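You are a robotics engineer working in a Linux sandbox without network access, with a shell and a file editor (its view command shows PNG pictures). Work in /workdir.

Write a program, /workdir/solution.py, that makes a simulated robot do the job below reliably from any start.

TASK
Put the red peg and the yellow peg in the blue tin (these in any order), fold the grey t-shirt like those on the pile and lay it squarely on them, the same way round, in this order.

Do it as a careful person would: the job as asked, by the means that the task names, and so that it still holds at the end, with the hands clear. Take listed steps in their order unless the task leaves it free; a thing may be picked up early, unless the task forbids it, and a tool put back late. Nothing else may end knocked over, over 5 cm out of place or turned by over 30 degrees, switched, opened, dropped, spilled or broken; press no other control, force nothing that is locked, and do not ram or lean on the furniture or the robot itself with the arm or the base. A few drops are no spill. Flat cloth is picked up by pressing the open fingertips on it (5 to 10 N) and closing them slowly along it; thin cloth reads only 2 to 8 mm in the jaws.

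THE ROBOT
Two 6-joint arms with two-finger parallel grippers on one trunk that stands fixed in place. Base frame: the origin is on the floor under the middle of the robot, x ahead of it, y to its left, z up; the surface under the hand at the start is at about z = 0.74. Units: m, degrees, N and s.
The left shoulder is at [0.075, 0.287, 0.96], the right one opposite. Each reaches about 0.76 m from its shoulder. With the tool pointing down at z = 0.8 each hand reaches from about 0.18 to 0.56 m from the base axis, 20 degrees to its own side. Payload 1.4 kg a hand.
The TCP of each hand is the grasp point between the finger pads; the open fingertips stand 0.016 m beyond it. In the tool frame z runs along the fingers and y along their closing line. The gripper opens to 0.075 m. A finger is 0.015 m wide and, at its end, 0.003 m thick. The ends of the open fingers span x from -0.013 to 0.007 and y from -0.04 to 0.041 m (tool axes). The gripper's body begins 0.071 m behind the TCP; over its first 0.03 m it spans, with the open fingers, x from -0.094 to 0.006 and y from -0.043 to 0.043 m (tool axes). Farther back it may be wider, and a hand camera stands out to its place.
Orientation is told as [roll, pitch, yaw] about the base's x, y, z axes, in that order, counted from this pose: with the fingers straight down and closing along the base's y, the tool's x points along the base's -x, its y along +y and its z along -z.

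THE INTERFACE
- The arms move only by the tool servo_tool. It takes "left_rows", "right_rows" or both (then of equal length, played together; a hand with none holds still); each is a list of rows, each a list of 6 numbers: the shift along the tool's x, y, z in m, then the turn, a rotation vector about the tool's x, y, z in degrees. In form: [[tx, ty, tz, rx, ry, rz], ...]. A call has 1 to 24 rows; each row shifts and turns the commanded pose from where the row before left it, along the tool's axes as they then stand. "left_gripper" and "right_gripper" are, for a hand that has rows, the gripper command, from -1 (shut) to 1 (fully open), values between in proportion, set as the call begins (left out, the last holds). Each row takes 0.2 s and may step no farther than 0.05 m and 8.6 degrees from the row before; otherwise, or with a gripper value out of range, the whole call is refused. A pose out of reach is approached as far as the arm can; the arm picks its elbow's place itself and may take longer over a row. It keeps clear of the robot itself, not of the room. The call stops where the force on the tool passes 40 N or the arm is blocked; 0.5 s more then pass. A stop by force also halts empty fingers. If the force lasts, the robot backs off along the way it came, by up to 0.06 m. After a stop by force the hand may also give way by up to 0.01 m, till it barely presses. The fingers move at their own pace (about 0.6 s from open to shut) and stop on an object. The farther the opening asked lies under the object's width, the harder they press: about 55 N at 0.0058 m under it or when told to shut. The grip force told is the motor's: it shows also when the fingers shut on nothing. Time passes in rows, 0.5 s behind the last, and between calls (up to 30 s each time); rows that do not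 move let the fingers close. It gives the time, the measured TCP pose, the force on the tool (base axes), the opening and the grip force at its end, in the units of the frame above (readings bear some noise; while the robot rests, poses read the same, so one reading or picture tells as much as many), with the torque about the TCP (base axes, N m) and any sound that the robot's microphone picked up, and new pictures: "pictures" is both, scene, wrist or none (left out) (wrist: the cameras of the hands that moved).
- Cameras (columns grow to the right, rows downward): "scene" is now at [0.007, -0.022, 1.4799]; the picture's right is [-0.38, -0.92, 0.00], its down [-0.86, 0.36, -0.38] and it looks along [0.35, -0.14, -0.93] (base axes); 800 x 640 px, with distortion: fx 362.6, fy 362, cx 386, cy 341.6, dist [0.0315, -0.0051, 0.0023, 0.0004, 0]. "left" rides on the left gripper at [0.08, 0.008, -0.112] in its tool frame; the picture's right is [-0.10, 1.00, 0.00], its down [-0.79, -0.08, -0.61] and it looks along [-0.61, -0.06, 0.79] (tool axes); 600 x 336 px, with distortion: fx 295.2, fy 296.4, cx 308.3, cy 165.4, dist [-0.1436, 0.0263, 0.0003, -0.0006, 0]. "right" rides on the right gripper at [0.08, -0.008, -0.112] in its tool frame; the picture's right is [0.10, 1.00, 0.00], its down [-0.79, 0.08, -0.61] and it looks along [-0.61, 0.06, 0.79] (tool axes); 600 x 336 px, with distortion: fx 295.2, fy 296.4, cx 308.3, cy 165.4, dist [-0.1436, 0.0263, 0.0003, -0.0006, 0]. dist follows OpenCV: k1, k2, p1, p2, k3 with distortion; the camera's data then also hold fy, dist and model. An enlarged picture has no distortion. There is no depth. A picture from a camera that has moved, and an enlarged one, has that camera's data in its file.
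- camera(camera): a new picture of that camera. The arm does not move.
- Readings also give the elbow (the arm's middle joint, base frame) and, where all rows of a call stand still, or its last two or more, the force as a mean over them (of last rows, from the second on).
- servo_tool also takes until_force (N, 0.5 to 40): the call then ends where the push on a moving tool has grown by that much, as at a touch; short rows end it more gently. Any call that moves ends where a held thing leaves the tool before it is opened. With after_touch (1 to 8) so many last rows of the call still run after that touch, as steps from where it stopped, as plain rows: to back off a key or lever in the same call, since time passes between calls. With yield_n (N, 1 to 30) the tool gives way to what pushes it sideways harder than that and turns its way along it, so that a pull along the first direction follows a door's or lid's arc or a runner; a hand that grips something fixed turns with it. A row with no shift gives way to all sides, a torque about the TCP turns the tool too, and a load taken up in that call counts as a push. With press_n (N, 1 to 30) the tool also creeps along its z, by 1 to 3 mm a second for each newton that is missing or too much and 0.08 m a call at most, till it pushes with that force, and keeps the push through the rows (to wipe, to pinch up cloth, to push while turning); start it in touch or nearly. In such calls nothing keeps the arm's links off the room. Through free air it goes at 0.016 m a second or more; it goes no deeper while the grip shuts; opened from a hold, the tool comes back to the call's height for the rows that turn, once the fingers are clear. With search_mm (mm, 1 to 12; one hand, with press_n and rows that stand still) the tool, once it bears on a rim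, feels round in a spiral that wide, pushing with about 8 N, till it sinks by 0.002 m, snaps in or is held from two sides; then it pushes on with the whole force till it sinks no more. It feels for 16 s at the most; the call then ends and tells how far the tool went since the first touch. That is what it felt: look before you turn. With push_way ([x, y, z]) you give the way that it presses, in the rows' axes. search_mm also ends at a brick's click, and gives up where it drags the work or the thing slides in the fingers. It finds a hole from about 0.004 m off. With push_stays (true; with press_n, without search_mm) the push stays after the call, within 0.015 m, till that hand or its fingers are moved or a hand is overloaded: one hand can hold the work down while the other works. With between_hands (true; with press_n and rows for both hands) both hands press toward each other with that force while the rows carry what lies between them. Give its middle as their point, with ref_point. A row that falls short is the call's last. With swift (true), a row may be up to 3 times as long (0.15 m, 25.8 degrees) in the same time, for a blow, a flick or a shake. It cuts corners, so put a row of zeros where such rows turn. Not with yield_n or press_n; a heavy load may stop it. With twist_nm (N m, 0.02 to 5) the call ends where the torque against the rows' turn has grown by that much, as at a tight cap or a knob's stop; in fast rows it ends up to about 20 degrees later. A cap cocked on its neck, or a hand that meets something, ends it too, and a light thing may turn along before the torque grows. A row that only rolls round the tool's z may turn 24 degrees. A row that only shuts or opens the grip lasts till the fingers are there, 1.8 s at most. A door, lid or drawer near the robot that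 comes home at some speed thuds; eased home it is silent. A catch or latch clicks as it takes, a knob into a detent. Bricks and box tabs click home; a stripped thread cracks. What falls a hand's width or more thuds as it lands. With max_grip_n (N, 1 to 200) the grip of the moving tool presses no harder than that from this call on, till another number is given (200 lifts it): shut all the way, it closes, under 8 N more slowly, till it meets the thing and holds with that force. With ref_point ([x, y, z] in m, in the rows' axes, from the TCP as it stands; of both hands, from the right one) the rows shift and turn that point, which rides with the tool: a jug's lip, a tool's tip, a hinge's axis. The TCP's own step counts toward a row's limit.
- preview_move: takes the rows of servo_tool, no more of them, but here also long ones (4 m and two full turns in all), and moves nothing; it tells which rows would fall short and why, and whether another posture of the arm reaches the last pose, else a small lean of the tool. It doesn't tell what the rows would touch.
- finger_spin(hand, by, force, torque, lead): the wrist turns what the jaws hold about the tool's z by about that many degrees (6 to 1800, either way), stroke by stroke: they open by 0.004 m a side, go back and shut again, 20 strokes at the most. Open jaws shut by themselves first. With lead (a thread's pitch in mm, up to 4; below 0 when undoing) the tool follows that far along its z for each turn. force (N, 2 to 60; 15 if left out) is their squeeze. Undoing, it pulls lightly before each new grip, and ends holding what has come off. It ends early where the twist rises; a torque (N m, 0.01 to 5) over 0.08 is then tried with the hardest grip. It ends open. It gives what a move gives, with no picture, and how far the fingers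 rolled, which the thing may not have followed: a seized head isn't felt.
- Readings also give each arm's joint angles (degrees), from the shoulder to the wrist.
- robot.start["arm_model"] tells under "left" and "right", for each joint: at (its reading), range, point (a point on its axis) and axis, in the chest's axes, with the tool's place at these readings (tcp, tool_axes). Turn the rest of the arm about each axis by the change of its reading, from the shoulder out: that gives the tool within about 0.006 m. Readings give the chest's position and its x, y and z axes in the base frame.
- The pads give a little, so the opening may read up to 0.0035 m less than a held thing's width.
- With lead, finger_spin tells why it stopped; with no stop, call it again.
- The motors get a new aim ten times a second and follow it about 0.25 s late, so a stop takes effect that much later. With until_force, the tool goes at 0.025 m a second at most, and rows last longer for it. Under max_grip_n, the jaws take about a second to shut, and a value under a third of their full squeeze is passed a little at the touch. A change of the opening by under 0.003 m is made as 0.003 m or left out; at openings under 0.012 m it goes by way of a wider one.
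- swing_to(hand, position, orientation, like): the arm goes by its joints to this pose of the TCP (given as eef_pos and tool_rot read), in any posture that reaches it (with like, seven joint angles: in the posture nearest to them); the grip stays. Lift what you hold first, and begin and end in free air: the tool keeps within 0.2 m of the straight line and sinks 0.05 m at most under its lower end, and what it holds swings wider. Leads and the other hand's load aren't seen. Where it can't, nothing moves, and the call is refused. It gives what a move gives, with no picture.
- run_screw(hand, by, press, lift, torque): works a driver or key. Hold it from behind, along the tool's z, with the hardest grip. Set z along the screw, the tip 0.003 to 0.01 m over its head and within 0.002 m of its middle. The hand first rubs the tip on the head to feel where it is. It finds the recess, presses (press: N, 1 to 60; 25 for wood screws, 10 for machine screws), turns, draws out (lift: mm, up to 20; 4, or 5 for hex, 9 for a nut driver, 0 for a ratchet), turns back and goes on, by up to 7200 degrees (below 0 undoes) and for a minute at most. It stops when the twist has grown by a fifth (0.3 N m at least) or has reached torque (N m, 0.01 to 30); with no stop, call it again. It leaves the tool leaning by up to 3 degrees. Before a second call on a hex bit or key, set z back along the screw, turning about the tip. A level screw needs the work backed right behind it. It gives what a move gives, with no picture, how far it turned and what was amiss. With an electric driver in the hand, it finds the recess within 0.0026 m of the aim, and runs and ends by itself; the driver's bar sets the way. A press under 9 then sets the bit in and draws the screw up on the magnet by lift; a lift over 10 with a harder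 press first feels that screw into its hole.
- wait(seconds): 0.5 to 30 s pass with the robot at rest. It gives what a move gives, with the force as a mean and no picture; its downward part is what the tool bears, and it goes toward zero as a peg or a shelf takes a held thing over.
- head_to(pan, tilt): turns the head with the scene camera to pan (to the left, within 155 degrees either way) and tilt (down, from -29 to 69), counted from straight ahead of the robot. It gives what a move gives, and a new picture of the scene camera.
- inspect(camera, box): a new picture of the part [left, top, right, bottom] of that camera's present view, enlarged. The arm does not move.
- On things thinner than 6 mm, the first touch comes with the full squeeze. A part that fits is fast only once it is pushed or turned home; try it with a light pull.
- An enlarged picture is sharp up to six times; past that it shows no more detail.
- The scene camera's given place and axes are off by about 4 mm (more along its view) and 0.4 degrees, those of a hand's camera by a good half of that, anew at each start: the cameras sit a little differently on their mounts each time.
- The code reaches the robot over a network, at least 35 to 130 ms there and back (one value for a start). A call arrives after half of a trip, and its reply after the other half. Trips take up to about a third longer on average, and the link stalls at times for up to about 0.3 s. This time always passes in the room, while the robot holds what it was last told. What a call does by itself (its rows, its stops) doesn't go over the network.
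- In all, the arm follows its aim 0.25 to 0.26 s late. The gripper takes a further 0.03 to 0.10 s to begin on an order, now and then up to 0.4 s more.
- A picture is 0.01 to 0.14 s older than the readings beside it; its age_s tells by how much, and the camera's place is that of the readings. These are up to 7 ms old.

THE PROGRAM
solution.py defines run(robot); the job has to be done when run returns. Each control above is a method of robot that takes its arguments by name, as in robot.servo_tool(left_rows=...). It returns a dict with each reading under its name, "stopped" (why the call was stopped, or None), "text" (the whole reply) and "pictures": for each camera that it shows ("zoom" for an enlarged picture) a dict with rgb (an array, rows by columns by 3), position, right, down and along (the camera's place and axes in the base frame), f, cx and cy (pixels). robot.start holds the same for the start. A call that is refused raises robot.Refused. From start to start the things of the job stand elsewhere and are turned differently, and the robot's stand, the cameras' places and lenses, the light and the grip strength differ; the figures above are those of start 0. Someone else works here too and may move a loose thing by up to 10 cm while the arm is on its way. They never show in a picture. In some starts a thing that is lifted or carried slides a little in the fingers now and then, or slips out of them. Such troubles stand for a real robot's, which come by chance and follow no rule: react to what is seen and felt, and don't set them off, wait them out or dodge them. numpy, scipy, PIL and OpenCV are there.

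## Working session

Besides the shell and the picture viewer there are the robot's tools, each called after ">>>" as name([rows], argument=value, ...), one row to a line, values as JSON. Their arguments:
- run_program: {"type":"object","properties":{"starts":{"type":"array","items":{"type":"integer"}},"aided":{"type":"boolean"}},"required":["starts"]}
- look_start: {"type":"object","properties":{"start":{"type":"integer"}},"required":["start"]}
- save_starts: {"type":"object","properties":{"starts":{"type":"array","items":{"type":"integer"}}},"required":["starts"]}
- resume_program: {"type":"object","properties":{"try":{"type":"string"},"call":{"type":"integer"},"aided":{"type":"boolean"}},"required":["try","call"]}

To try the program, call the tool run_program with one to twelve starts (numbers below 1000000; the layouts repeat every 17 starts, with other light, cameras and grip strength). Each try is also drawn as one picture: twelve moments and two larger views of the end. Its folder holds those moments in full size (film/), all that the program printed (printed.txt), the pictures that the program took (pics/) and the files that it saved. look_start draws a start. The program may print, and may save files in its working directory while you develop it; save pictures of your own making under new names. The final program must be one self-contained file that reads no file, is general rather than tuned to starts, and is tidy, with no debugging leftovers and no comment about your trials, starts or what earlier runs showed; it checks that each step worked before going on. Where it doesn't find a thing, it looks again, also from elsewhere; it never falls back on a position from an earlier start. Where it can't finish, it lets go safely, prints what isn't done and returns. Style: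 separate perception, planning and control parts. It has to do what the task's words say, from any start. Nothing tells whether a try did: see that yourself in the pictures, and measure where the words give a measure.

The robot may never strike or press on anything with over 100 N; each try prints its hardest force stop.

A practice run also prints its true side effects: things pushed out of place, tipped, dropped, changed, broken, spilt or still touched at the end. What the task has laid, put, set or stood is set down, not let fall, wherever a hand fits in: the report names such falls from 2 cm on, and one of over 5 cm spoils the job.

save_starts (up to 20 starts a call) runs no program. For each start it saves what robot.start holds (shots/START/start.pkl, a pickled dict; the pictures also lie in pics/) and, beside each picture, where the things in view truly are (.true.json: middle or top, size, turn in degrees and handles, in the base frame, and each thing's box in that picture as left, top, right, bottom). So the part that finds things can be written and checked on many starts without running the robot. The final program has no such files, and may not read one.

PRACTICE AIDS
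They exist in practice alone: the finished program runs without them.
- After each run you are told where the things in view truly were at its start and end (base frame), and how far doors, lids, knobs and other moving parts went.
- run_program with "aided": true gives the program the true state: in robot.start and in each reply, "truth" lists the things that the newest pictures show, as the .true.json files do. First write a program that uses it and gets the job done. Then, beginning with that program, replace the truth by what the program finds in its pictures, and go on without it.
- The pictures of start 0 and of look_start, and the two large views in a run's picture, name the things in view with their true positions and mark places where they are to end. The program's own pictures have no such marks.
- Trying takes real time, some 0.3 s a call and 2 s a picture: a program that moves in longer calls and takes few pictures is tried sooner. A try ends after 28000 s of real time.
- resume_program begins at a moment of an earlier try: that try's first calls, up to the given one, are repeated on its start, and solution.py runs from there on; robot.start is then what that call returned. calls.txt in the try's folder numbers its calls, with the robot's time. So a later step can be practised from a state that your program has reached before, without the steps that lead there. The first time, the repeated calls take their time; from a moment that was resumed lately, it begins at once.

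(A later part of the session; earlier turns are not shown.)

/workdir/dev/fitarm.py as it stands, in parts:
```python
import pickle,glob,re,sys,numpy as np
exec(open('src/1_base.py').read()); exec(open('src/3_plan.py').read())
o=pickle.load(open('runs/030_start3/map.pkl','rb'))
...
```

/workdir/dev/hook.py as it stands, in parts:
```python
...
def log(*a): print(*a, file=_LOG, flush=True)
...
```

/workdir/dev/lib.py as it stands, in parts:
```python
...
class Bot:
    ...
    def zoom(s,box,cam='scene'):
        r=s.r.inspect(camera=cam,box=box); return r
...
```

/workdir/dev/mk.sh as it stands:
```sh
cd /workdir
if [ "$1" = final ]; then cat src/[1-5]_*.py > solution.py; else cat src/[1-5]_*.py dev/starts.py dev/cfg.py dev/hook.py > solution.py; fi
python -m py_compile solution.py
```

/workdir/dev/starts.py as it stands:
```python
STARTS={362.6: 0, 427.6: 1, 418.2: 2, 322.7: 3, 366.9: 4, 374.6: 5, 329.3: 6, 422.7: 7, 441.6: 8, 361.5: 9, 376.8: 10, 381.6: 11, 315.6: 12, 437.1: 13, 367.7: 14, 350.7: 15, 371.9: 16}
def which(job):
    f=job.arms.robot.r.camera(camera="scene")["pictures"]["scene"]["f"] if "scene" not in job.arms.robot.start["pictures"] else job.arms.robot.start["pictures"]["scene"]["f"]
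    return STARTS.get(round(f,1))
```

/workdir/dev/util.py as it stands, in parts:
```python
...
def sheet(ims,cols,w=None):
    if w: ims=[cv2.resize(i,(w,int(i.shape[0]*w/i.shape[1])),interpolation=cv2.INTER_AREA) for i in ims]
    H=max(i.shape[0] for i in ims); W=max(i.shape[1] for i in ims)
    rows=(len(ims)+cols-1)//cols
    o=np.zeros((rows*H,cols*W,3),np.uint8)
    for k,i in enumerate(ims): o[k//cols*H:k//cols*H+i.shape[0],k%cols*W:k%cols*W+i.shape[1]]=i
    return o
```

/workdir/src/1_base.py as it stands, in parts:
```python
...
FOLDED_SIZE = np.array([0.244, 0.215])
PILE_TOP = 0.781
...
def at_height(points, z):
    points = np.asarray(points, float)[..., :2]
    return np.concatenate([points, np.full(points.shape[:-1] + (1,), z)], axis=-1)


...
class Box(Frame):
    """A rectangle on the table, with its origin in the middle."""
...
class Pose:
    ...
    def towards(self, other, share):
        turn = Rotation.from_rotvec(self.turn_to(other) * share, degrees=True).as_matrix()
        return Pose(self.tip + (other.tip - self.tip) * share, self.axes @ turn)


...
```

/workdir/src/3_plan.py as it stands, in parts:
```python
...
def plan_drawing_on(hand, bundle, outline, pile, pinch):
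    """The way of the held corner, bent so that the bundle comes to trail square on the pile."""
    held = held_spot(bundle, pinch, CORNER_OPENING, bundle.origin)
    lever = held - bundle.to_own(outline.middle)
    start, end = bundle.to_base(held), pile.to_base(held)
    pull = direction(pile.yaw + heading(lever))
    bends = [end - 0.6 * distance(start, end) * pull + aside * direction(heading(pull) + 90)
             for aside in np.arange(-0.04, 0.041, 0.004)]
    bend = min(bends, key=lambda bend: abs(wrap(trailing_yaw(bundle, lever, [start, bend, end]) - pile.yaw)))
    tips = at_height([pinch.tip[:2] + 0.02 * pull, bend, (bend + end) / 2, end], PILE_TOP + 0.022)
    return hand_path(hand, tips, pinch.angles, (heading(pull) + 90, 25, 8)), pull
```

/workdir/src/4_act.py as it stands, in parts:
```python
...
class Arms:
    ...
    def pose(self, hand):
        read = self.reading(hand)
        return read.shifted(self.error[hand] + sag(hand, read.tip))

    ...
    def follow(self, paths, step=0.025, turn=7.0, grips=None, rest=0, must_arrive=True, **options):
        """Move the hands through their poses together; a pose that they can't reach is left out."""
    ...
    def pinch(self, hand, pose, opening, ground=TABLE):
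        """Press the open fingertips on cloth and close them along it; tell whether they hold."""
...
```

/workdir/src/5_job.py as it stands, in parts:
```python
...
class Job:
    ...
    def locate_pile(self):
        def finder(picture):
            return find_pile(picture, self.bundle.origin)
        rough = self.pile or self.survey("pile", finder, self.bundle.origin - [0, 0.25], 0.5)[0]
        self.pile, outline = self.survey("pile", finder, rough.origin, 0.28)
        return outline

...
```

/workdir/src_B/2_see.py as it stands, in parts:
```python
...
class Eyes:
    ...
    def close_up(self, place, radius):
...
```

View /workdir/tmp/a.png

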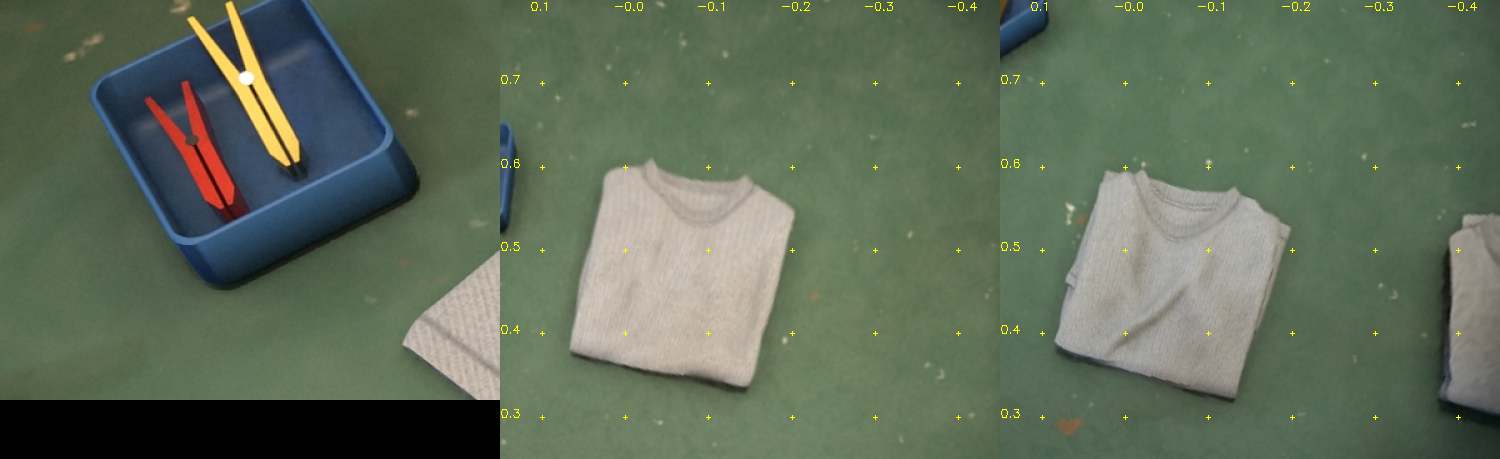

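```bash
cd /workdir && grep -h "== 7" runs/034_start{0,2,7}/log.txt | cut -c1-300
cat > dev/cfg.py <<'E'

TRACE="find_bundle find_pile"
WATCH=("folded grey t-shirt",)
STEPS=[7]
def SETUP(job):
    job.bundle=Box(np.array([0.57,-0.33]),0.,np.array([0.23,0.22])); job.pile=Box(np.array([0.3128,-0.548]),-2.,FOLDED_SIZE)
    job.locate_pile()
    _c=job.arms.carry
    def carry(paths,step=0.02):
        path=[job.arms.pose("right")]+paths["right"]
        for a,b in zip(path,path[1:]):
            n=int(np.ceil(np.linalg.norm(a.tip-b.tip)/0.035))
            for k in range(n):
                job.arms.follow({"right":[a.towards(b,(k+1)/n)]},step=step,must_arrive=False)
                job.eyes.close_up(job.pile.origin+[0.08,0.08],0.26)
    job.arms.carry=carry
def FINISH(job): job.eyes.close_up(job.bundle.origin,0.28)
E
sh dev/mk.sh
```

```text
== 7 lay it on the pile; after call 167; tin=Box([0.6259 0.1629],-11.1,[0.104 0.094]) shirt=Frame([ 0.2171 -0.0645],0.3) bundle=Box([ 0.5753 -0.3309],1.6,[0.2156 0.231 ]) pile=Box([ 0.3134 -0.5481],-2.2,[0.244 0.215])
== 7 lay it on the pile; after call 176; tin=Box([0.7569 0.1254],-12.4,[0.104 0.094]) shirt=Frame([ 0.2323 -0.1117],4.9) bundle=Box([ 0.6844 -0.3017],-3.0,[0.2326 0.2344]) pile=Box([ 0.4113 -0.508 ],-5.2,[0.244 0.215])
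== 7 lay it on the pile; after call 170; tin=Box([0.6866 0.0781],-23.6,[0.104 0.094]) shirt=Frame([ 0.214  -0.1462],-0.3) bundle=Box([ 0.6428 -0.4123],-11.1,[0.225 0.211]) pile=Box([ 0.3596 -0.603 ],-10.7,[0.244 0.215])
```

>>> resume_program(try="034_start0", call=167, aided=true)

```text
start 0: the program ran to its end; ended at 360 s after 37 calls; force stops 0; side effects: none; picture: runs/035_start0/film.png
truly, at the start (base frame, m): red peg middle [0.343, 0.074, 0.748], turned -112.0 degrees; peg tin top [0.628, 0.171, 0.744], turned -102.0 degrees; yellow peg middle [0.43, 0.079, 0.748], turned -90.0 degrees; grey t-shirt middle [0.444, -0.18, 0.742], its own corners (two of the hem, then the upper outer ends) [[0.184, -0.362, 0.742], [0.184, 0.002, 0.743], [0.571, 0.095, 0.743], [0.571, -0.455, 0.743]], the middle of its top edge [0.668, -0.18, 0.742], 100% lying open; hessian middle [0.332, 0.334, 0.759], its own corners [[0.314, 0.443, 0.743], [0.346, 0.346, 0.743], [0.417, 0.236, 0.743], [0.229, 0.319, 0.743]], 35% lying open; folded grey t-shirt middle [0.317, -0.538, 0.771], turned -91.0 degrees
truly, at the end (base frame, m): red peg middle [0.63, 0.193, 0.752], turned -9.0 degrees; peg tin top [0.628, 0.171, 0.744], turned -102.0 degrees; yellow peg middle [0.628, 0.163, 0.752], turned -15.0 degrees; grey t-shirt middle [0.337, -0.526, 0.789], its own corners (two of the hem, then the upper outer ends) [[0.417, -0.45, 0.783], [0.434, -0.558, 0.784], [0.36, -0.519, 0.792], [0.389, -0.468, 0.795]], the middle of its top edge [0.445, -0.54, 0.76], 29% lying open; hessian middle [0.332, 0.334, 0.759], its own corners [[0.314, 0.443, 0.743], [0.346, 0.346, 0.743], [0.417, 0.236, 0.743], [0.229, 0.319, 0.743]], 35% lying open; folded grey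 t-shirt middle [0.304, -0.557, 0.771], turned -89.0 degrees; folded grey t-shirt middle [0.323, -0.551, 0.75], turned -93.0 degrees; short fence middle [0.53, 0.37, 0.758], turned -90.0 degrees; long fence middle [0.495, 0.635, 0.759], turned -90.0 degrees; short fence middle [0.58, 0.37, 0.758], turned -90.0 degrees; long fence middle [0.545, 0.635, 0.758], turned -90.0 degrees
```

```bash
cd /workdir; grep -v "^      d" runs/035_start0/log.txt | cut -c1-150 | tail -36 | grep -v inspe; python - <<'E'
import sys; sys.path.insert(0,'dev')
from util import *
fs=sorted(glob.glob('runs/035_start0/pics/*zoom.png'))[-12:]
ims=[cv2.imread(f) for f in fs]; ims=[np.uint8(np.clip(i*(235./np.percentile(i,99)),0,255)) for i in ims]
cv2.imwrite('tmp/a.png',sheet(ims,4,480))
E
```

```text
   > fit [-5. -3.  0.] [-0.5  0.7 -0.1] 28 0.96
  6  333.7 servo r3 [ 0.494 -0.432  0.763] [-41.  11.   7.] F[-1.  1.  2.] w54.7 g0 
  7  335.1 servo r4 [ 0.491 -0.43   0.743] [-42.  10.   7.] F[-5.  0.  8.] w54.7 g0 P 
  8  336.1 servo r2 [ 0.491 -0.43   0.743] [-42.  10.   7.] F[-4.  1. 10.] w54.7 g0 P 
  9  337.1 servo r1 [ 0.495 -0.427  0.742] [-42.  10.   9.] F[ 1. -1.  8.] w29.8 g1 P 
 10  338.3 servo r1 [ 0.499 -0.424  0.744] [-42.  10.  10.] F[-2.  1.  7.] w10.7 g4 P 
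 11  339.9 servo r1 [ 0.499 -0.424  0.744] [-42.  10.  10.] F[-3.  2.  6.] w5.0 g55 
 12  341.2 servo r3 [ 0.485 -0.436  0.765] [-43.  12.   7.] F[ 3. -1. -1.] w4.8 g55 
 14  342.6 servo r3 [ 0.477 -0.445  0.803] [-43.  14.   7.] F[ 2. -0.  0.] w4.8 g56 
 16  344.1 servo r3 [ 0.44  -0.451  0.802] [-43.  14.   6.] F[ 3. -2. -1.] w4.8 g55 
 18  345.2 servo r2 [ 0.413 -0.464  0.801] [-44.  16.   7.] F[ 3. -1. -0.] w4.8 g55 
 20  346.6 servo r3 [ 0.385 -0.473  0.8  ] [-44.  18.   8.] F[ 3. -0.  0.] w4.8 g55 
 22  347.9 servo r3 [ 0.359 -0.497  0.8  ] [-44.  19.   8.] F[ 2. -1. -1.] w4.8 g55 
 24  349.3 servo r3 [ 0.336 -0.523  0.799] [-45.  20.   8.] F[ 3. -0. -0.] w4.8 g54 
 26  350.6 servo r3 [ 0.312 -0.548  0.8  ] [-45.  21.   8.] F[ 1. -1. -1.] w4.8 g55 
 28  351.9 servo r3 [ 0.288 -0.571  0.801] [-46.  22.   8.] F[ 1.  1. -2.] w4.8 g55 
 30  353.3 servo r3 [ 0.265 -0.598  0.8  ] [-46.  24.   8.] F[0. 2. 1.] w4.8 g55 
      T ('folded grey t-shirt', [0.312, -0.546, 0.771], -90.0, 0) ('folded grey t-shirt', [0.325, -0.549, 0.75], -93.0, 0)
 32  354.8 servo r3 [ 0.244 -0.624  0.801] [-46.  26.   8.] F[-0.  3.  0.] w4.8 g55 
      T ('folded grey t-shirt', [0.304, -0.557, 0.771], -89.0, 0) ('folded grey t-shirt', [0.323, -0.551, 0.75], -93.0, 0)
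 34  355.9 servo r1 [ 0.243 -0.625  0.801] [-46.  26.   8.] F[-1.  0.  0.] w27.8 g0 
 35  357.4 servo r4 [ 0.23  -0.642  0.867] [-46.  26.   7.] F[-0.  1. -1.] w27.8 g0 
== end; after call 35; tin=None shirt=None bundle=Box([ 0.3136 -0.5482],-2.3,[0.2158 0.2311]) pile=Box([ 0.3136 -0.5482],-2.3,[0.244 0.215])
 36  360.1 servo r10 [ 0.072 -0.57   0.968] [-86.   9.   1.] F[-0. -0. -1.] w27.8 g0 
```

View /workdir/tmp/a.png

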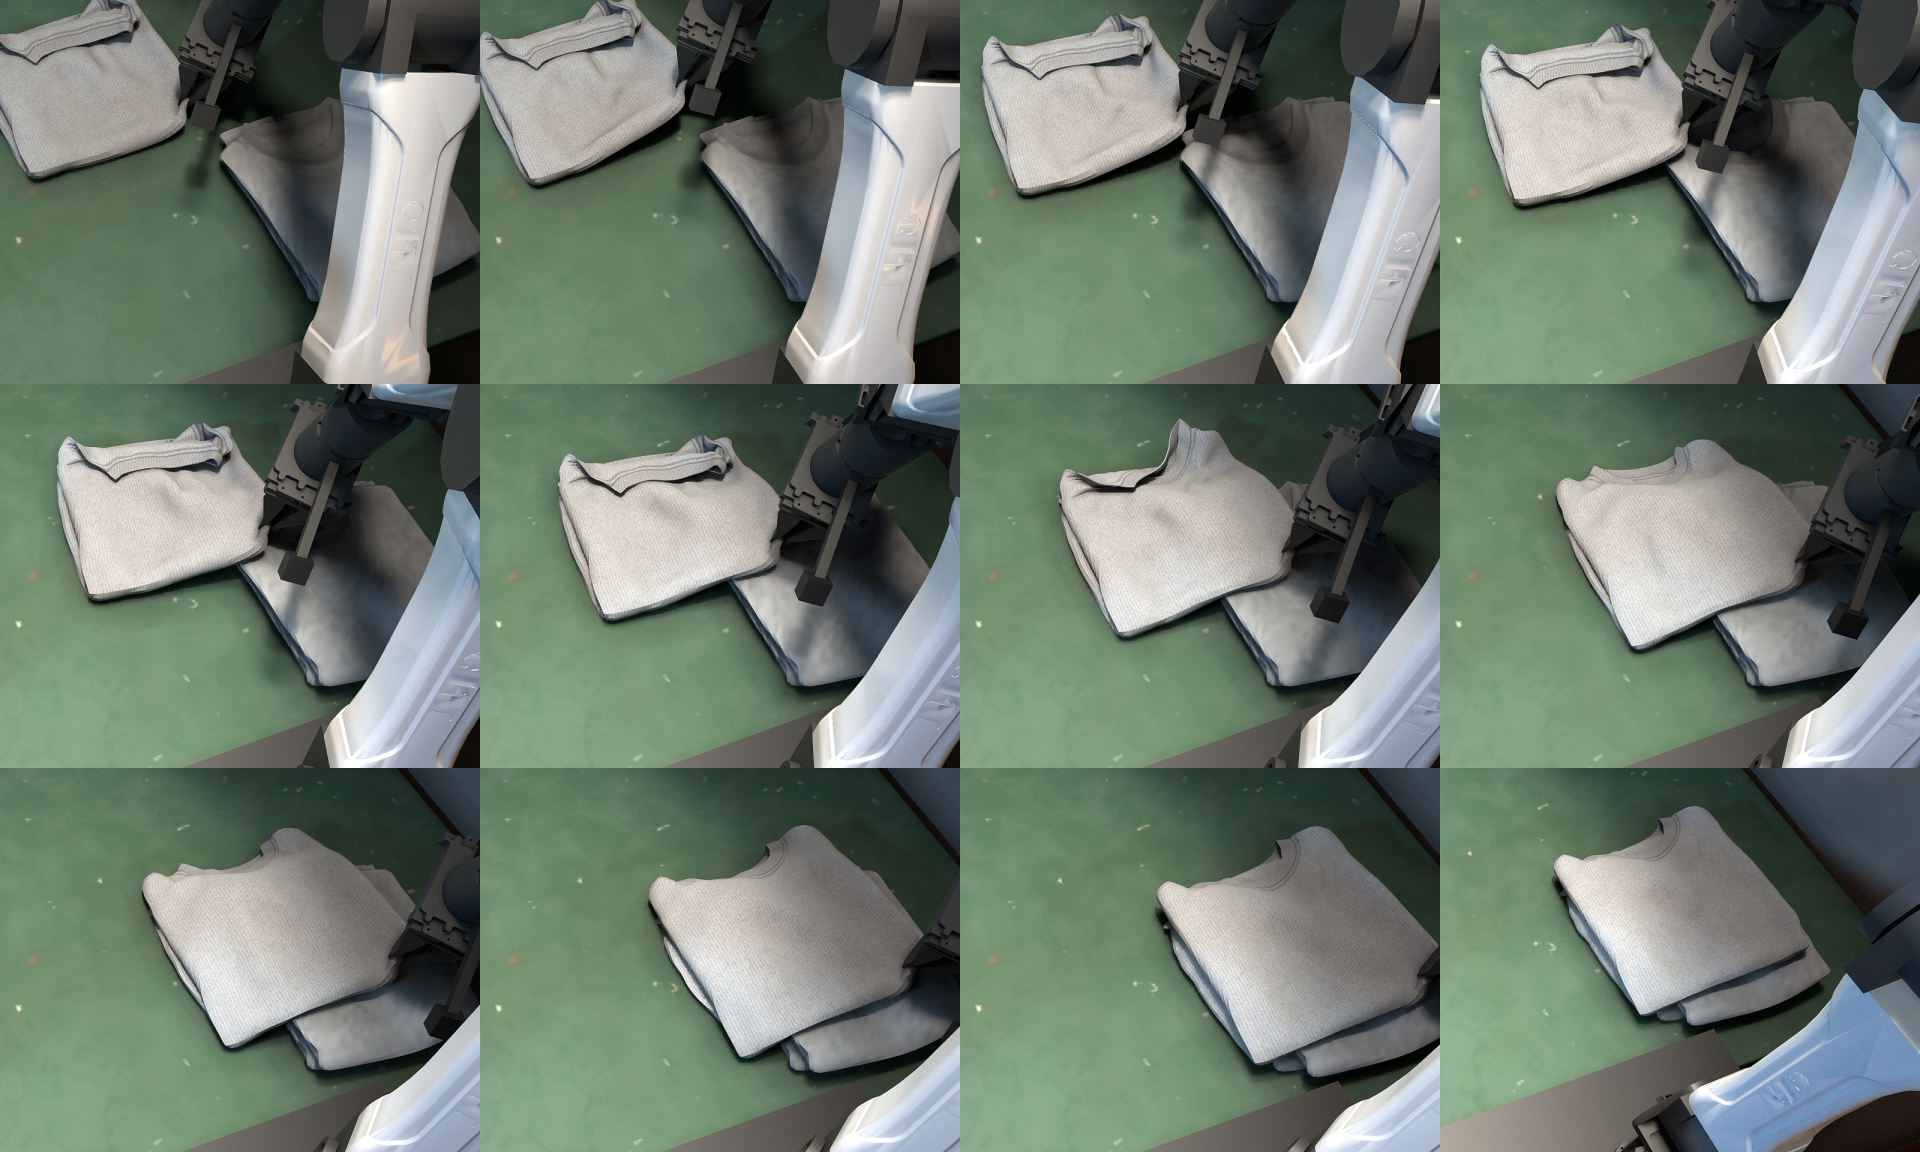

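```bash
cd /workdir && python - <<'E'
P='src/3_plan.py'; s=open(P).read()
a='''    tips = at_height([pinch.tip[:2] + 0.02 * pull, bend, (bend + end) / 2, end], PILE_TOP + 0.022)
'''
b='''    tips = [at_height(pinch.tip[:2] + 0.02 * pull, PILE_TOP + 0.022), at_height(bend, PILE_TOP + (0.022 + RAISE) / 2),
            at_height((bend + end) / 2, PILE_TOP + RAISE), at_height(end - LOSS * pull + BEYOND * pull, PILE_TOP + RAISE),
            at_height(end + BEYOND * pull, PILE_TOP + 0.02)]
'''
assert a in s; open(P,'w').write(s.replace(a,b))
E
cat > dev/cfg.py <<'E'

TRACE="find_bundle find_pile"
WATCH=("folded grey t-shirt",)
STEPS=[7]
RAISE,LOSS,BEYOND=0.065,0.012,0.008
def SETUP(job):
    job.bundle=Box(np.array([0.57,-0.33]),0.,np.array([0.23,0.22])); job.pile=Box(np.array([0.3128,-0.548]),-2.,FOLDED_SIZE)
    job.locate_pile()
    _c=job.arms.carry
    def carry(paths,step=0.02):
        for p in paths["right"]:
            job.arms.follow({"right":[p]},step=step,must_arrive=False)
            job.eyes.close_up(job.pile.origin+[0.06,0.06],0.24)
    job.arms.carry=carry
def FINISH(job): job.eyes.close_up(job.bundle.origin,0.2)
E
sh dev/mk.sh; cat > dev/seq.py <<'E'
import sys; sys.path.insert(0,'/workdir/dev')
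from util import *
ims=[]
for r in sys.argv[2:]:
    fs=sorted(glob.glob(f'/workdir/runs/{r}/pics/*zoom.png'))[-int(sys.argv[1]):]
    ims+=[np.uint8(np.clip(i*(235./np.percentile(i,99)),0,255)) for i in map(cv2.imread,fs)]
cv2.imwrite('/workdir/tmp/a.png',sheet(ims,int(sys.argv[1]),440))
E
```

```text
(no output)
```

>>> resume_program(try="034_start0", call=167, aided=true)

```text
start 0: the program ran to its end; ended at 355 s after 25 calls; force stops 0; side effects: none; picture: runs/036_start0/film.png
truly, at the start (base frame, m): red peg middle [0.343, 0.074, 0.748], turned -112.0 degrees; peg tin top [0.628, 0.171, 0.744], turned -102.0 degrees; yellow peg middle [0.43, 0.079, 0.748], turned -90.0 degrees; grey t-shirt middle [0.444, -0.18, 0.742], its own corners (two of the hem, then the upper outer ends) [[0.184, -0.362, 0.742], [0.184, 0.002, 0.743], [0.571, 0.095, 0.743], [0.571, -0.455, 0.743]], the middle of its top edge [0.668, -0.18, 0.742], 100% lying open; hessian middle [0.332, 0.334, 0.759], its own corners [[0.314, 0.443, 0.743], [0.346, 0.346, 0.743], [0.417, 0.236, 0.743], [0.229, 0.319, 0.743]], 35% lying open; folded grey t-shirt middle [0.317, -0.538, 0.771], turned -91.0 degrees
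truly, at the end (base frame, m): red peg middle [0.63, 0.193, 0.752], turned -9.0 degrees; peg tin top [0.628, 0.171, 0.744], turned -102.0 degrees; yellow peg middle [0.628, 0.163, 0.752], turned -15.0 degrees; grey t-shirt middle [0.335, -0.535, 0.793], its own corners (two of the hem, then the upper outer ends) [[0.42, -0.466, 0.792], [0.428, -0.574, 0.791], [0.359, -0.531, 0.791], [0.39, -0.483, 0.792]], the middle of its top edge [0.447, -0.555, 0.767], 30% lying open; hessian middle [0.332, 0.334, 0.759], its own corners [[0.314, 0.443, 0.743], [0.346, 0.346, 0.743], [0.417, 0.236, 0.743], [0.229, 0.319, 0.743]], 35% lying open; folded grey t-shirt middle [0.313, -0.543, 0.771], turned -91.0 degrees; folded grey t-shirt middle [0.326, -0.548, 0.75], turned -93.0 degrees; short fence middle [0.53, 0.37, 0.758], turned -90.0 degrees; long fence middle [0.495, 0.635, 0.759], turned -90.0 degrees; short fence middle [0.58, 0.37, 0.758], turned -90.0 degrees; long fence middle [0.545, 0.635, 0.758], turned -90.0 degrees
```

```bash
cd /workdir; grep -v "^      d" runs/036_start0/log.txt | cut -c1-150 | tail -20 | grep -v inspe; python dev/seq.py 4 036_start0
```

```text
  8  336.1 servo r2 [ 0.49  -0.429  0.743] [-41.  10.   7.] F[-1. -0.  9.] w54.7 g0 P 
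  9  337.1 servo r1 [ 0.494 -0.426  0.743] [-42.  10.   8.] F[-0. -0.  5.] w29.7 g0 P 
 10  338.3 servo r1 [ 0.498 -0.424  0.743] [-42.  10.  10.] F[ 2. -1. 11.] w10.8 g4 P 
 11  339.7 servo r1 [ 0.498 -0.423  0.743] [-42.  10.  10.] F[-2.  1.  8.] w5.0 g55 
 12  341.5 servo r5 [ 0.476 -0.445  0.796] [-43.  13.   6.] F[ 3. -1. -0.] w4.8 g55 
 14  343.6 servo r7 [ 0.377 -0.475  0.823] [-44.  15.   6.] F[ 2. -1.  0.] w4.8 g56 
 16  345.7 servo r7 [ 0.315 -0.549  0.842] [-45.  19.   8.] F[ 0. -1. -1.] w4.8 g55 
 18  347.9 servo r7 [ 0.246 -0.62   0.846] [-45.  22.   8.] F[0. 3. 0.] w4.8 g55 
      T ('folded grey t-shirt', [0.313, -0.543, 0.771], -91.0, 0) ('folded grey t-shirt', [0.326, -0.548, 0.75], -93.0, 0)
 20  349.4 servo r4 [ 0.234 -0.623  0.799] [-47.  24.   8.] F[1. 1. 2.] w4.8 g55 
 22  350.5 servo r1 [ 0.236 -0.625  0.799] [-47.  25.   8.] F[ 1. -0.  1.] w27.8 g0 
 23  352.0 servo r4 [ 0.225 -0.643  0.864] [-46.  26.   8.] F[ 0.  0. -1.] w27.8 g0 
== end; after call 23; tin=None shirt=None bundle=Box([ 0.3135 -0.5482],-2.4,[0.2155 0.231 ]) pile=Box([ 0.3135 -0.5482],-2.4,[0.244 0.215])
 24  354.6 servo r10 [ 0.069 -0.569  0.966] [-87.   9.   1.] F[ 0. -1. -1.] w27.8 g0 
```

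View /workdir/tmp/a.png

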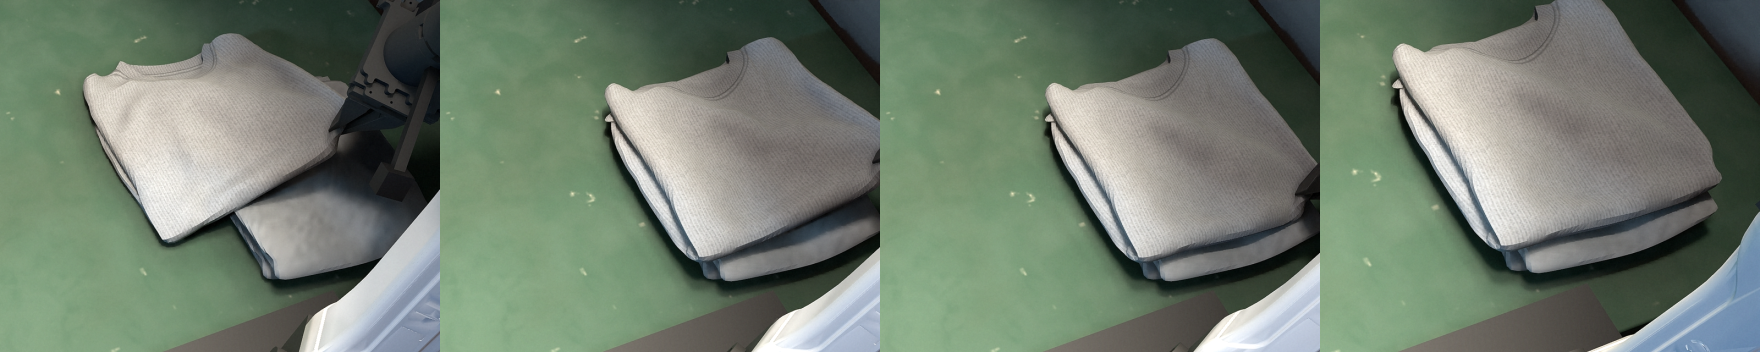

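```bash
cd /workdir && sed -i 's/^RAISE,LOSS,BEYOND=.*/RAISE,LOSS,BEYOND=0.09,0.008,0.02/' dev/cfg.py && sh dev/mk.sh
```

```text
(no output)
```

>>> resume_program(try="034_start0", call=167, aided=true)

```text
start 0: the program ran to its end; ended at 356 s after 26 calls; force stops 0; side effects: none; picture: runs/037_start0/film.png
truly, at the start (base frame, m): red peg middle [0.343, 0.074, 0.748], turned -112.0 degrees; peg tin top [0.628, 0.171, 0.744], turned -102.0 degrees; yellow peg middle [0.43, 0.079, 0.748], turned -90.0 degrees; grey t-shirt middle [0.444, -0.18, 0.742], its own corners (two of the hem, then the upper outer ends) [[0.184, -0.362, 0.742], [0.184, 0.002, 0.743], [0.571, 0.095, 0.743], [0.571, -0.455, 0.743]], the middle of its top edge [0.668, -0.18, 0.742], 100% lying open; hessian middle [0.332, 0.334, 0.759], its own corners [[0.314, 0.443, 0.743], [0.346, 0.346, 0.743], [0.417, 0.236, 0.743], [0.229, 0.319, 0.743]], 35% lying open; folded grey t-shirt middle [0.317, -0.538, 0.771], turned -91.0 degrees
truly, at the end (base frame, m): red peg middle [0.63, 0.193, 0.752], turned -9.0 degrees; peg tin top [0.628, 0.171, 0.744], turned -102.0 degrees; yellow peg middle [0.628, 0.163, 0.752], turned -15.0 degrees; grey t-shirt middle [0.316, -0.558, 0.792], its own corners (two of the hem, then the upper outer ends) [[0.404, -0.492, 0.792], [0.407, -0.601, 0.792], [0.34, -0.556, 0.793], [0.373, -0.509, 0.792]], the middle of its top edge [0.439, -0.58, 0.78], 30% lying open; hessian middle [0.332, 0.334, 0.759], its own corners [[0.314, 0.443, 0.743], [0.346, 0.346, 0.743], [0.417, 0.236, 0.743], [0.229, 0.319, 0.743]], 35% lying open; folded grey t-shirt middle [0.317, -0.538, 0.771], turned -91.0 degrees; folded grey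 t-shirt middle [0.326, -0.547, 0.75], turned -93.0 degrees; short fence middle [0.53, 0.37, 0.758], turned -90.0 degrees; long fence middle [0.495, 0.635, 0.759], turned -90.0 degrees; short fence middle [0.58, 0.37, 0.758], turned -90.0 degrees; long fence middle [0.545, 0.635, 0.758], turned -90.0 degrees
```

```bash
cd /workdir; grep -v "^      d" runs/037_start0/log.txt | cut -c1-150 | tail -14 | grep -v inspe; python dev/seq.py 4 037_start0
```

```text
 15  344.9 servo r7 [ 0.378 -0.474  0.835] [-44.  15.   6.] F[ 2. -2. -0.] w5.0 g55 
 17  347.0 servo r7 [ 0.315 -0.549  0.867] [-45.  19.   8.] F[ 2. -0. -1.] w5.0 g55 
 19  349.3 servo r8 [ 0.234 -0.631  0.872] [-46.  22.   8.] F[0. 2. 0.] w5.0 g55 
 21  351.1 servo r5 [ 0.225 -0.63   0.799] [-46.  24.   8.] F[-0.  0.  1.] w5.0 g55 
 23  352.3 servo r1 [ 0.226 -0.631  0.799] [-46.  25.   8.] F[0. 1. 1.] w27.8 g0 
 24  353.7 servo r4 [ 0.216 -0.65   0.864] [-46.  26.   8.] F[ 0. -0. -2.] w27.9 g0 
== end; after call 24; tin=None shirt=None bundle=Box([ 0.3135 -0.5482],-2.4,[0.2155 0.231 ]) pile=Box([ 0.3135 -0.5482],-2.4,[0.244 0.215])
 25  356.3 servo r10 [ 0.071 -0.57   0.966] [-87.  10.   0.] F[ 1. -1. -1.] w27.9 g0 
```

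View /workdir/tmp/a.png

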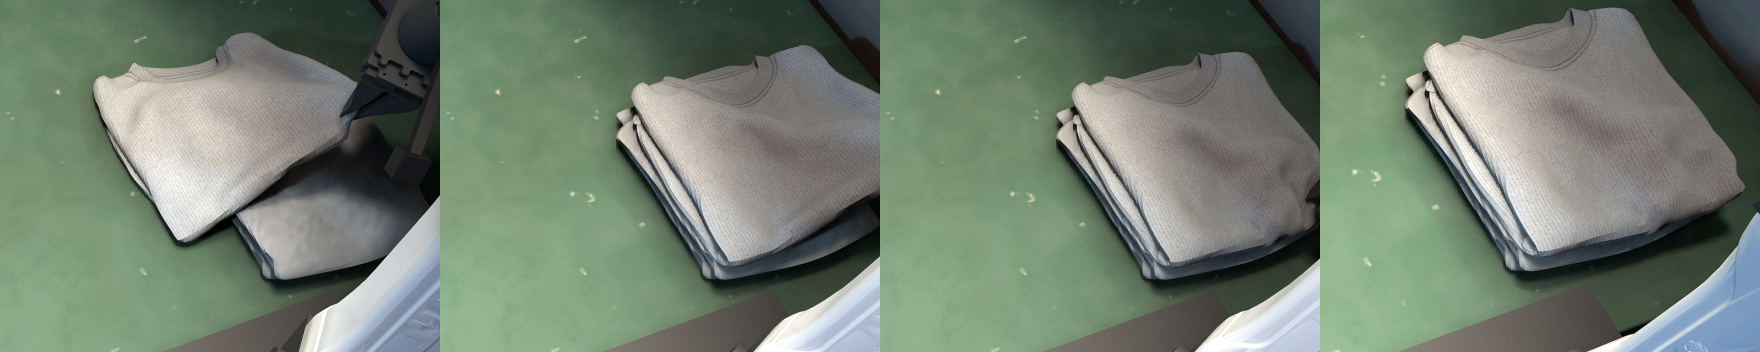

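```bash
cd /workdir && cat > dev/score.py <<'E'
import sys,re,glob,numpy as np
np.set_printoptions(precision=0,suppress=True,linewidth=220)
for run in sorted(glob.glob(f'/workdir/runs/{sys.argv[1]}'),key=lambda r:int(r.split('start')[-1])):
    T=[l for l in open(run+'/log.txt') if l.startswith('      T')]
    def parse(l): return eval('['+l[8:].replace(') (','),(')+']')
    if not T: continue
    last=parse(T[-1]); sh=[t for t in last if t[0]=='grey t-shirt']; top=[t for t in last if t[0]!='grey t-shirt' and t[1][2]>0.76]
    firsts=[t for l in T for t in parse(l) if t[0]!='grey t-shirt' and t[1][2]>0.76]
    if not sh or not top: print(run.split('start')[-1],'-'); continue
    sh,top=sh[0],top[0]; a=np.radians(top[2]+90); R=np.array([[np.cos(a),np.sin(a)],[-np.sin(a),np.cos(a)]])
    f=lambda p:(np.array(p)[...,:2]-top[1][:2])@R.T*1000
    C=f(sh[4]); O=f(sh[1])
    C=np.array([C[np.argmax(C@s)] for s in ((1,1),(1,-1),(-1,-1),(-1,1))])
    print(run.split('start')[-1].rjust(4),'moved',(np.array(top[1])-firsts[0][1])[:2]*1000,'c',f(sh[5]),'neck',f(sh[2]),round(sh[2][2]*1000),'top',round(sh[3]*1000),'FL FR NR NL',*C,'own',*O)
E
python dev/score.py '034_start*'
```

```text
   0 moved [-16. -22.] c [32. 33.] neck [141.  13.] 764 top 810 FL FR NR NL [143. 133.] [145. -77.] [-76. -70.] [-72. 140.] own [116. 104.] [127.  -4.] [56. 40.] [86. 88.]
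   1 moved [ -5. -14.] c [ 8. 38.] neck [128.  41.] 769 top 815 FL FR NR NL [124. 142.] [114. -69.] [-95. -69.] [-95. 145.] own [85. 81.] [ 99. -14.] [28. 47.] [54. 11.]
   2 moved [-15. -15.] c [18. 47.] neck [128.  24.] 784 top 810 FL FR NR NL [121. 153.] [144. -49.] [-83. -56.] [-82. 152.] own [118. 140.] [134.  -7.] [16. 38.] [ 11. 167.]
   3 moved [0. 0.] c [11.  2.] neck [117. -28.] 788 top 818 FL FR NR NL [143.  83.] [ 123. -112.] [-103.  -86.] [-81. 121.] own [114.  28.] [126. -51.] [ 44. -10.] [37. 91.]
   4 moved [-1.  0.] c [24. -2.] neck [132. -23.] 754 top 816 FL FR NR NL [149.  87.] [ 133. -122.] [ -88. -100.] [-76. 112.] own [103.  50.] [109. -47.] [69. 26.] [49. -2.]
   5 moved [0. 0.] c [ 84. 509.] neck [206. 485.] 742 top 771 FL FR NR NL [210. 594.] [164. 372.] [-47. 429.] [ -1. 641.] own [181. 528.] [171. 437.] [124. 515.] [119. 552.]
   7 moved [-18. -11.] c [27. 35.] neck [142.  13.] 779 top 815 FL FR NR NL [139. 126.] [129. -88.] [-72. -64.] [-79. 130.] own [100. 137.] [131.  28.] [ 24. -63.] [66. 99.]
   8 moved [0. 0.] c [  3. 432.] neck [121. 421.] 748 top 777 FL FR NR NL [135. 519.] [ 90. 290.] [-123.  336.] [-81. 560.] own [117. 470.] [ 96. 344.] [ 44. 394.] [  3. 552.]
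   9 moved [0. 0.] c [-5. -5.] neck [114. -27.] 786 top 818 FL FR NR NL [120.  69.] [  92. -117.] [-115.  -94.] [-108.   96.] own [ 79. -14.] [101. -38.] [23. 21.] [21. 33.]
  11 moved [0. 0.] c [ 74. 382.] neck [297. 405.] 742 top 747 FL FR NR NL [172. 669.] [230. 122.] [-165.  174.] [-203.  536.] own [-165.  174.] [-203.  536.] [172. 669.] [230. 122.]
  12 moved [0. 0.] c [ 2. 34.] neck [6. 9.] 809 top 830 FL FR NR NL [ 60. 138.] [104. -47.] [-77. -89.] [-127.  103.] own [ 38. 120.] [63. 51.] [62. 98.] [74. 31.]
  14 moved [-1. -3.] c [ 8. 12.] neck [125.   2.] 786 top 815 FL FR NR NL [128. 114.] [ 112. -103.] [-101.  -87.] [-93. 121.] own [93. 68.] [114. -41.] [ 54. -16.] [23. 42.]
```

```bash
cd /workdir && python dev/stages.py '034_start*' 0.27 0.0016 4:0 4:1 8; for s in 0 4 5 7 12 1 2 3 8 9 14; do echo -n "$s: "; sed -n '/== 4/,/== 5/p' runs/034_start$s/log.txt | grep -E "servo l[0-9]+ .* r[0-9]+ " | tail -3 | head -1 | cut -c17-170; done
```

```text
0:  l1 [0.346 0.005 0.762] [-89.  26.  36.] F[ 0. -0.  2.] w3.6 g15 r1 [ 0.346 -0.173  0.759] [ 91.  26. -36.] F[-2.  0.  2.] w3.7 g55 
4:  l1 [ 0.352 -0.012  0.762] [-89.  26.  36.] F[ 1. -2.  0.] w3.8 g51 r1 [ 0.353 -0.176  0.761] [ 91.  26. -37.] F[-2. -0.  2.] w2.9 g15 
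5:  l1 [0.342 0.033 0.767] [-93.  26.  36.] F[ 0. -1.  4.] w3.0 g58 r1 [ 0.332 -0.132  0.764] [ 88.  25. -36.] F[-1.  1.  2.] w4.0 g14 
7:  l1 [ 0.336 -0.073  0.76 ] [-89.  26.  36.] F[0. 2. 1.] w3.0 g54 r1 [ 0.331 -0.245  0.763] [ 92.  25. -27.] F[-0.  0.  2.] w1.9 g54 
12:  l1 [0.359 0.048 0.759] [-94.  25.  36.] F[ 1. -2. -1.] w4.0 g54 r1 [ 0.335 -0.127  0.759] [ 87.  25. -36.] F[ 0. -0.  2.] w5.1 g54 
1:  l1 [0.342 0.051 0.763] [-87.  26.  36.] F[-0. -0.  3.] w3.8 g17 r1 [ 0.35  -0.114  0.764] [ 93.  26. -37.] F[-1.  1.  2.] w4.2 g50 
2:  l1 [0.335 0.01  0.767] [-88.  25.  36.] F[-1.  1.  2.] w4.2 g8 r1 [ 0.361 -0.161  0.766] [ 93.  26. -36.] F[-1.  1.  2.] w3.5 g12 
3:  l1 [0.332 0.041 0.768] [-90.  26.  36.] F[-1. -0.  2.] w3.1 g13 r1 [ 0.346 -0.118  0.762] [ 90.  26. -36.] F[-0.  1.  2.] w3.6 g15 
8:  l1 [0.336 0.067 0.766] [-88.  25.  36.] F[-1. -1.  3.] w4.0 g7 r1 [ 0.359 -0.101  0.765] [ 93.  26. -36.] F[-0. -0.  2.] w3.2 g10 
9:  l1 [ 0.337 -0.018  0.761] [-92.  26.  36.] F[-2. -0.  4.] w3.4 g59 r1 [ 0.339 -0.171  0.758] [ 89.  25. -37.] F[-0.  1.  2.] w3.8 g59 
14:  l1 [0.335 0.018 0.762] [-90.  26.  36.] F[-2. -0.  3.] w3.4 g19 r1 [ 0.347 -0.139  0.761] [ 90.  25. -36.] F[-2.  2.  3.] w2.6 g54 
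```

View /workdir/tmp/a.png

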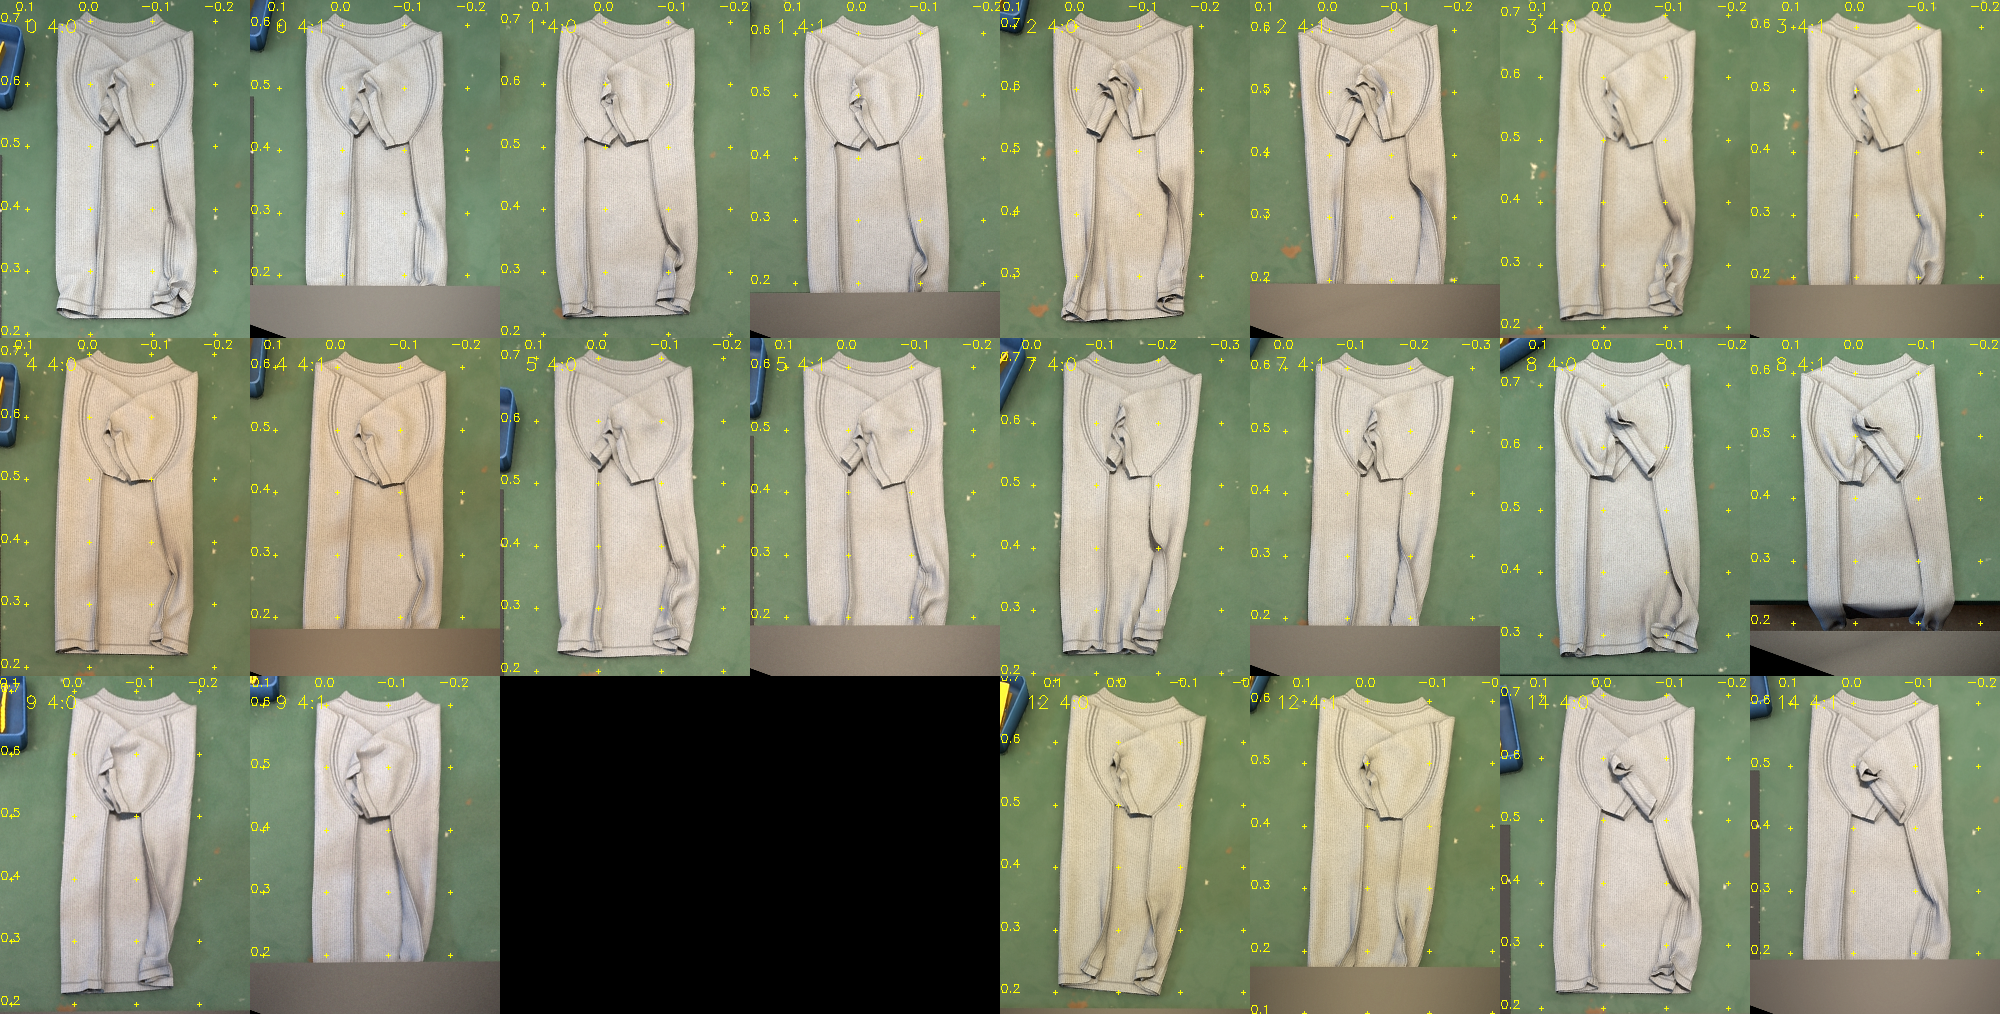

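```bash
cd /workdir && sed -n '/== 2/,/== 3/p' runs/034_start12/log.txt | grep -E "fit|find|plan|   T|r[0-9]+ .*r[0-9]|l[0-9]+ .*r[0-9]" | cut -c1-190; sed -n '/== 3/,/== 4/p' runs/034_start12/log.txt | grep -E "find|   T" | cut -c1-190|head -2; sed -n '/== 1/,$p' runs/034_start11/log.txt | grep -v "^      [dT]" | sed -n 4,19p | cut -c1-130; python - <<'E'
import sys; sys.path.insert(0,'/workdir/dev')
from util import *
cv2.imwrite('/workdir/tmp/a.png',sheet([cv2.imread(f) for f in sorted(glob.glob('/workdir/runs/034_start11/pics/0[1-4]*left.png'))],2))
E
```

```text
   > find_flat_shirt: (Frame([ 0.1702 -0.126 ],-0.1), Outline(area 0.2049))
   > find_flat_shirt: (Frame([ 0.1698 -0.1266],-0.2), Outline(area 0.1882))
   > plan_work_place: Frame([0.23  0.005],0.0)
   > fit [  4. -16.  -0.] [ 0.9 -1.2 -0.6] 91 0.97
 77  121.4 servo l24 [0.593 0.081 0.843] [-22.  32.   0.] F[ 1. -0. -0.] w3.1 g10 r24 [0.267 0.092 0.778] [ 5. -9. 39.] F[ 1.  2. -1.] w3.7 g11 
 78  123.6 servo l8 [0.594 0.006 0.759] [-29.  38.   1.] F[0. 1. 2.] w3.0 g10 r8 [0.268 0.063 0.749] [ 5. -6. 45.] F[-0.  0.  2.] w3.7 g10 
 79  124.4 servo l1 [ 0.597 -0.001  0.764] [-30.  40.   0.] F[-4.  2.  0.] w3.0 g10 r1 [0.267 0.063 0.755] [ 5. -6. 46.] F[ 1.  0. -2.] w3.7 g10 
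 80  125.4 servo l1 [ 0.598 -0.003  0.765] [-30.  41.  -0.] F[-2.  0.  1.] w28.1 g0 r1 [0.265 0.063 0.755] [ 6. -7. 46.] F[ 1.  1. -2.] w27.7 g0 
 81  126.8 servo l4 [ 0.602 -0.03   0.831] [-32.  42.   0.] F[ 0.  0. -2.] w28.1 g0 r4 [0.268 0.044 0.822] [ 5. -6. 46.] F[-1. -1. -0.] w27.7 g0 
      T ('grey t-shirt', [[0.211, -0.142, 0.742], [0.246, 0.071, 0.759], [0.612, -0.033, 0.763], [0.593, -0.252, 0.742]], [0.697, 0.02, 0.742], 0.767, [[0.225, 0.11, 0.753], [0.211, -0.142, 
   > find_half_folded_shirt: (Frame([0.2041 0.0424],-2.9), Outline(area 0.1370), [0.0726 0.1088])
 28    0.0 inspe pic:zoom 
 29   43.7 servo l18 [0.458 0.106 0.797] [66. 32.  0.] F[-1.  0.  1.] w40.3 g0 
 30    0.0 camer pic:left 
 31   49.1 servo l24 [0.486 0.143 0.768] [-100.   33.    1.] F[-2.  1.  1.] w40.3 g0 
 32   50.1 servo l2 [0.482 0.144 0.768] [-108.   33.    1.] F[-3.  1.  0.] w40.3 g0 
 33   51.5 servo l4 [0.475 0.142 0.746] [-109.   34.   -1.] F[-1. -0.  1.] w40.3 g0 P 
 34   52.5 servo l2 [0.476 0.142 0.744] [-109.   34.   -1.] F[-1.  0.  1.] w40.3 g0 P 
 35   53.3 servo l1 [0.476 0.142 0.744] [-109.   34.   -1.] F[-1. -0.  0.] w40.3 g0 
 36   54.4 servo l1 [0.475 0.143 0.744] [-109.   34.   -1.] F[2. 0. 0.] w12.9 g50 
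 37   59.2 servo l20 [0.618 0.154 0.822] [16. 47. -1.] F[-4.  2.  1.] w12.6 g50 
 38    0.0 camer pic:left 
   > tin_from_hand: Box([0.745  0.2024],19.3,[0.104 0.094])
 39   61.0 servo l5 [0.735 0.183 0.806] [20. 55. -2.] F[-4.  1.  1.] w12.6 g50 
 40   62.4 servo l4 [0.726 0.186 0.762] [16. 52.  2.] F[-1. -0.  1.] w12.6 g50 
 41   63.2 servo l1 [0.733 0.184 0.764] [17. 54.  1.] F[-5.  1.  2.] w12.6 g50 
 42   64.2 servo l1 [0.735 0.184 0.763] [17. 54.  0.] F[ 2. -1.  0.] w24.6 g0 
```

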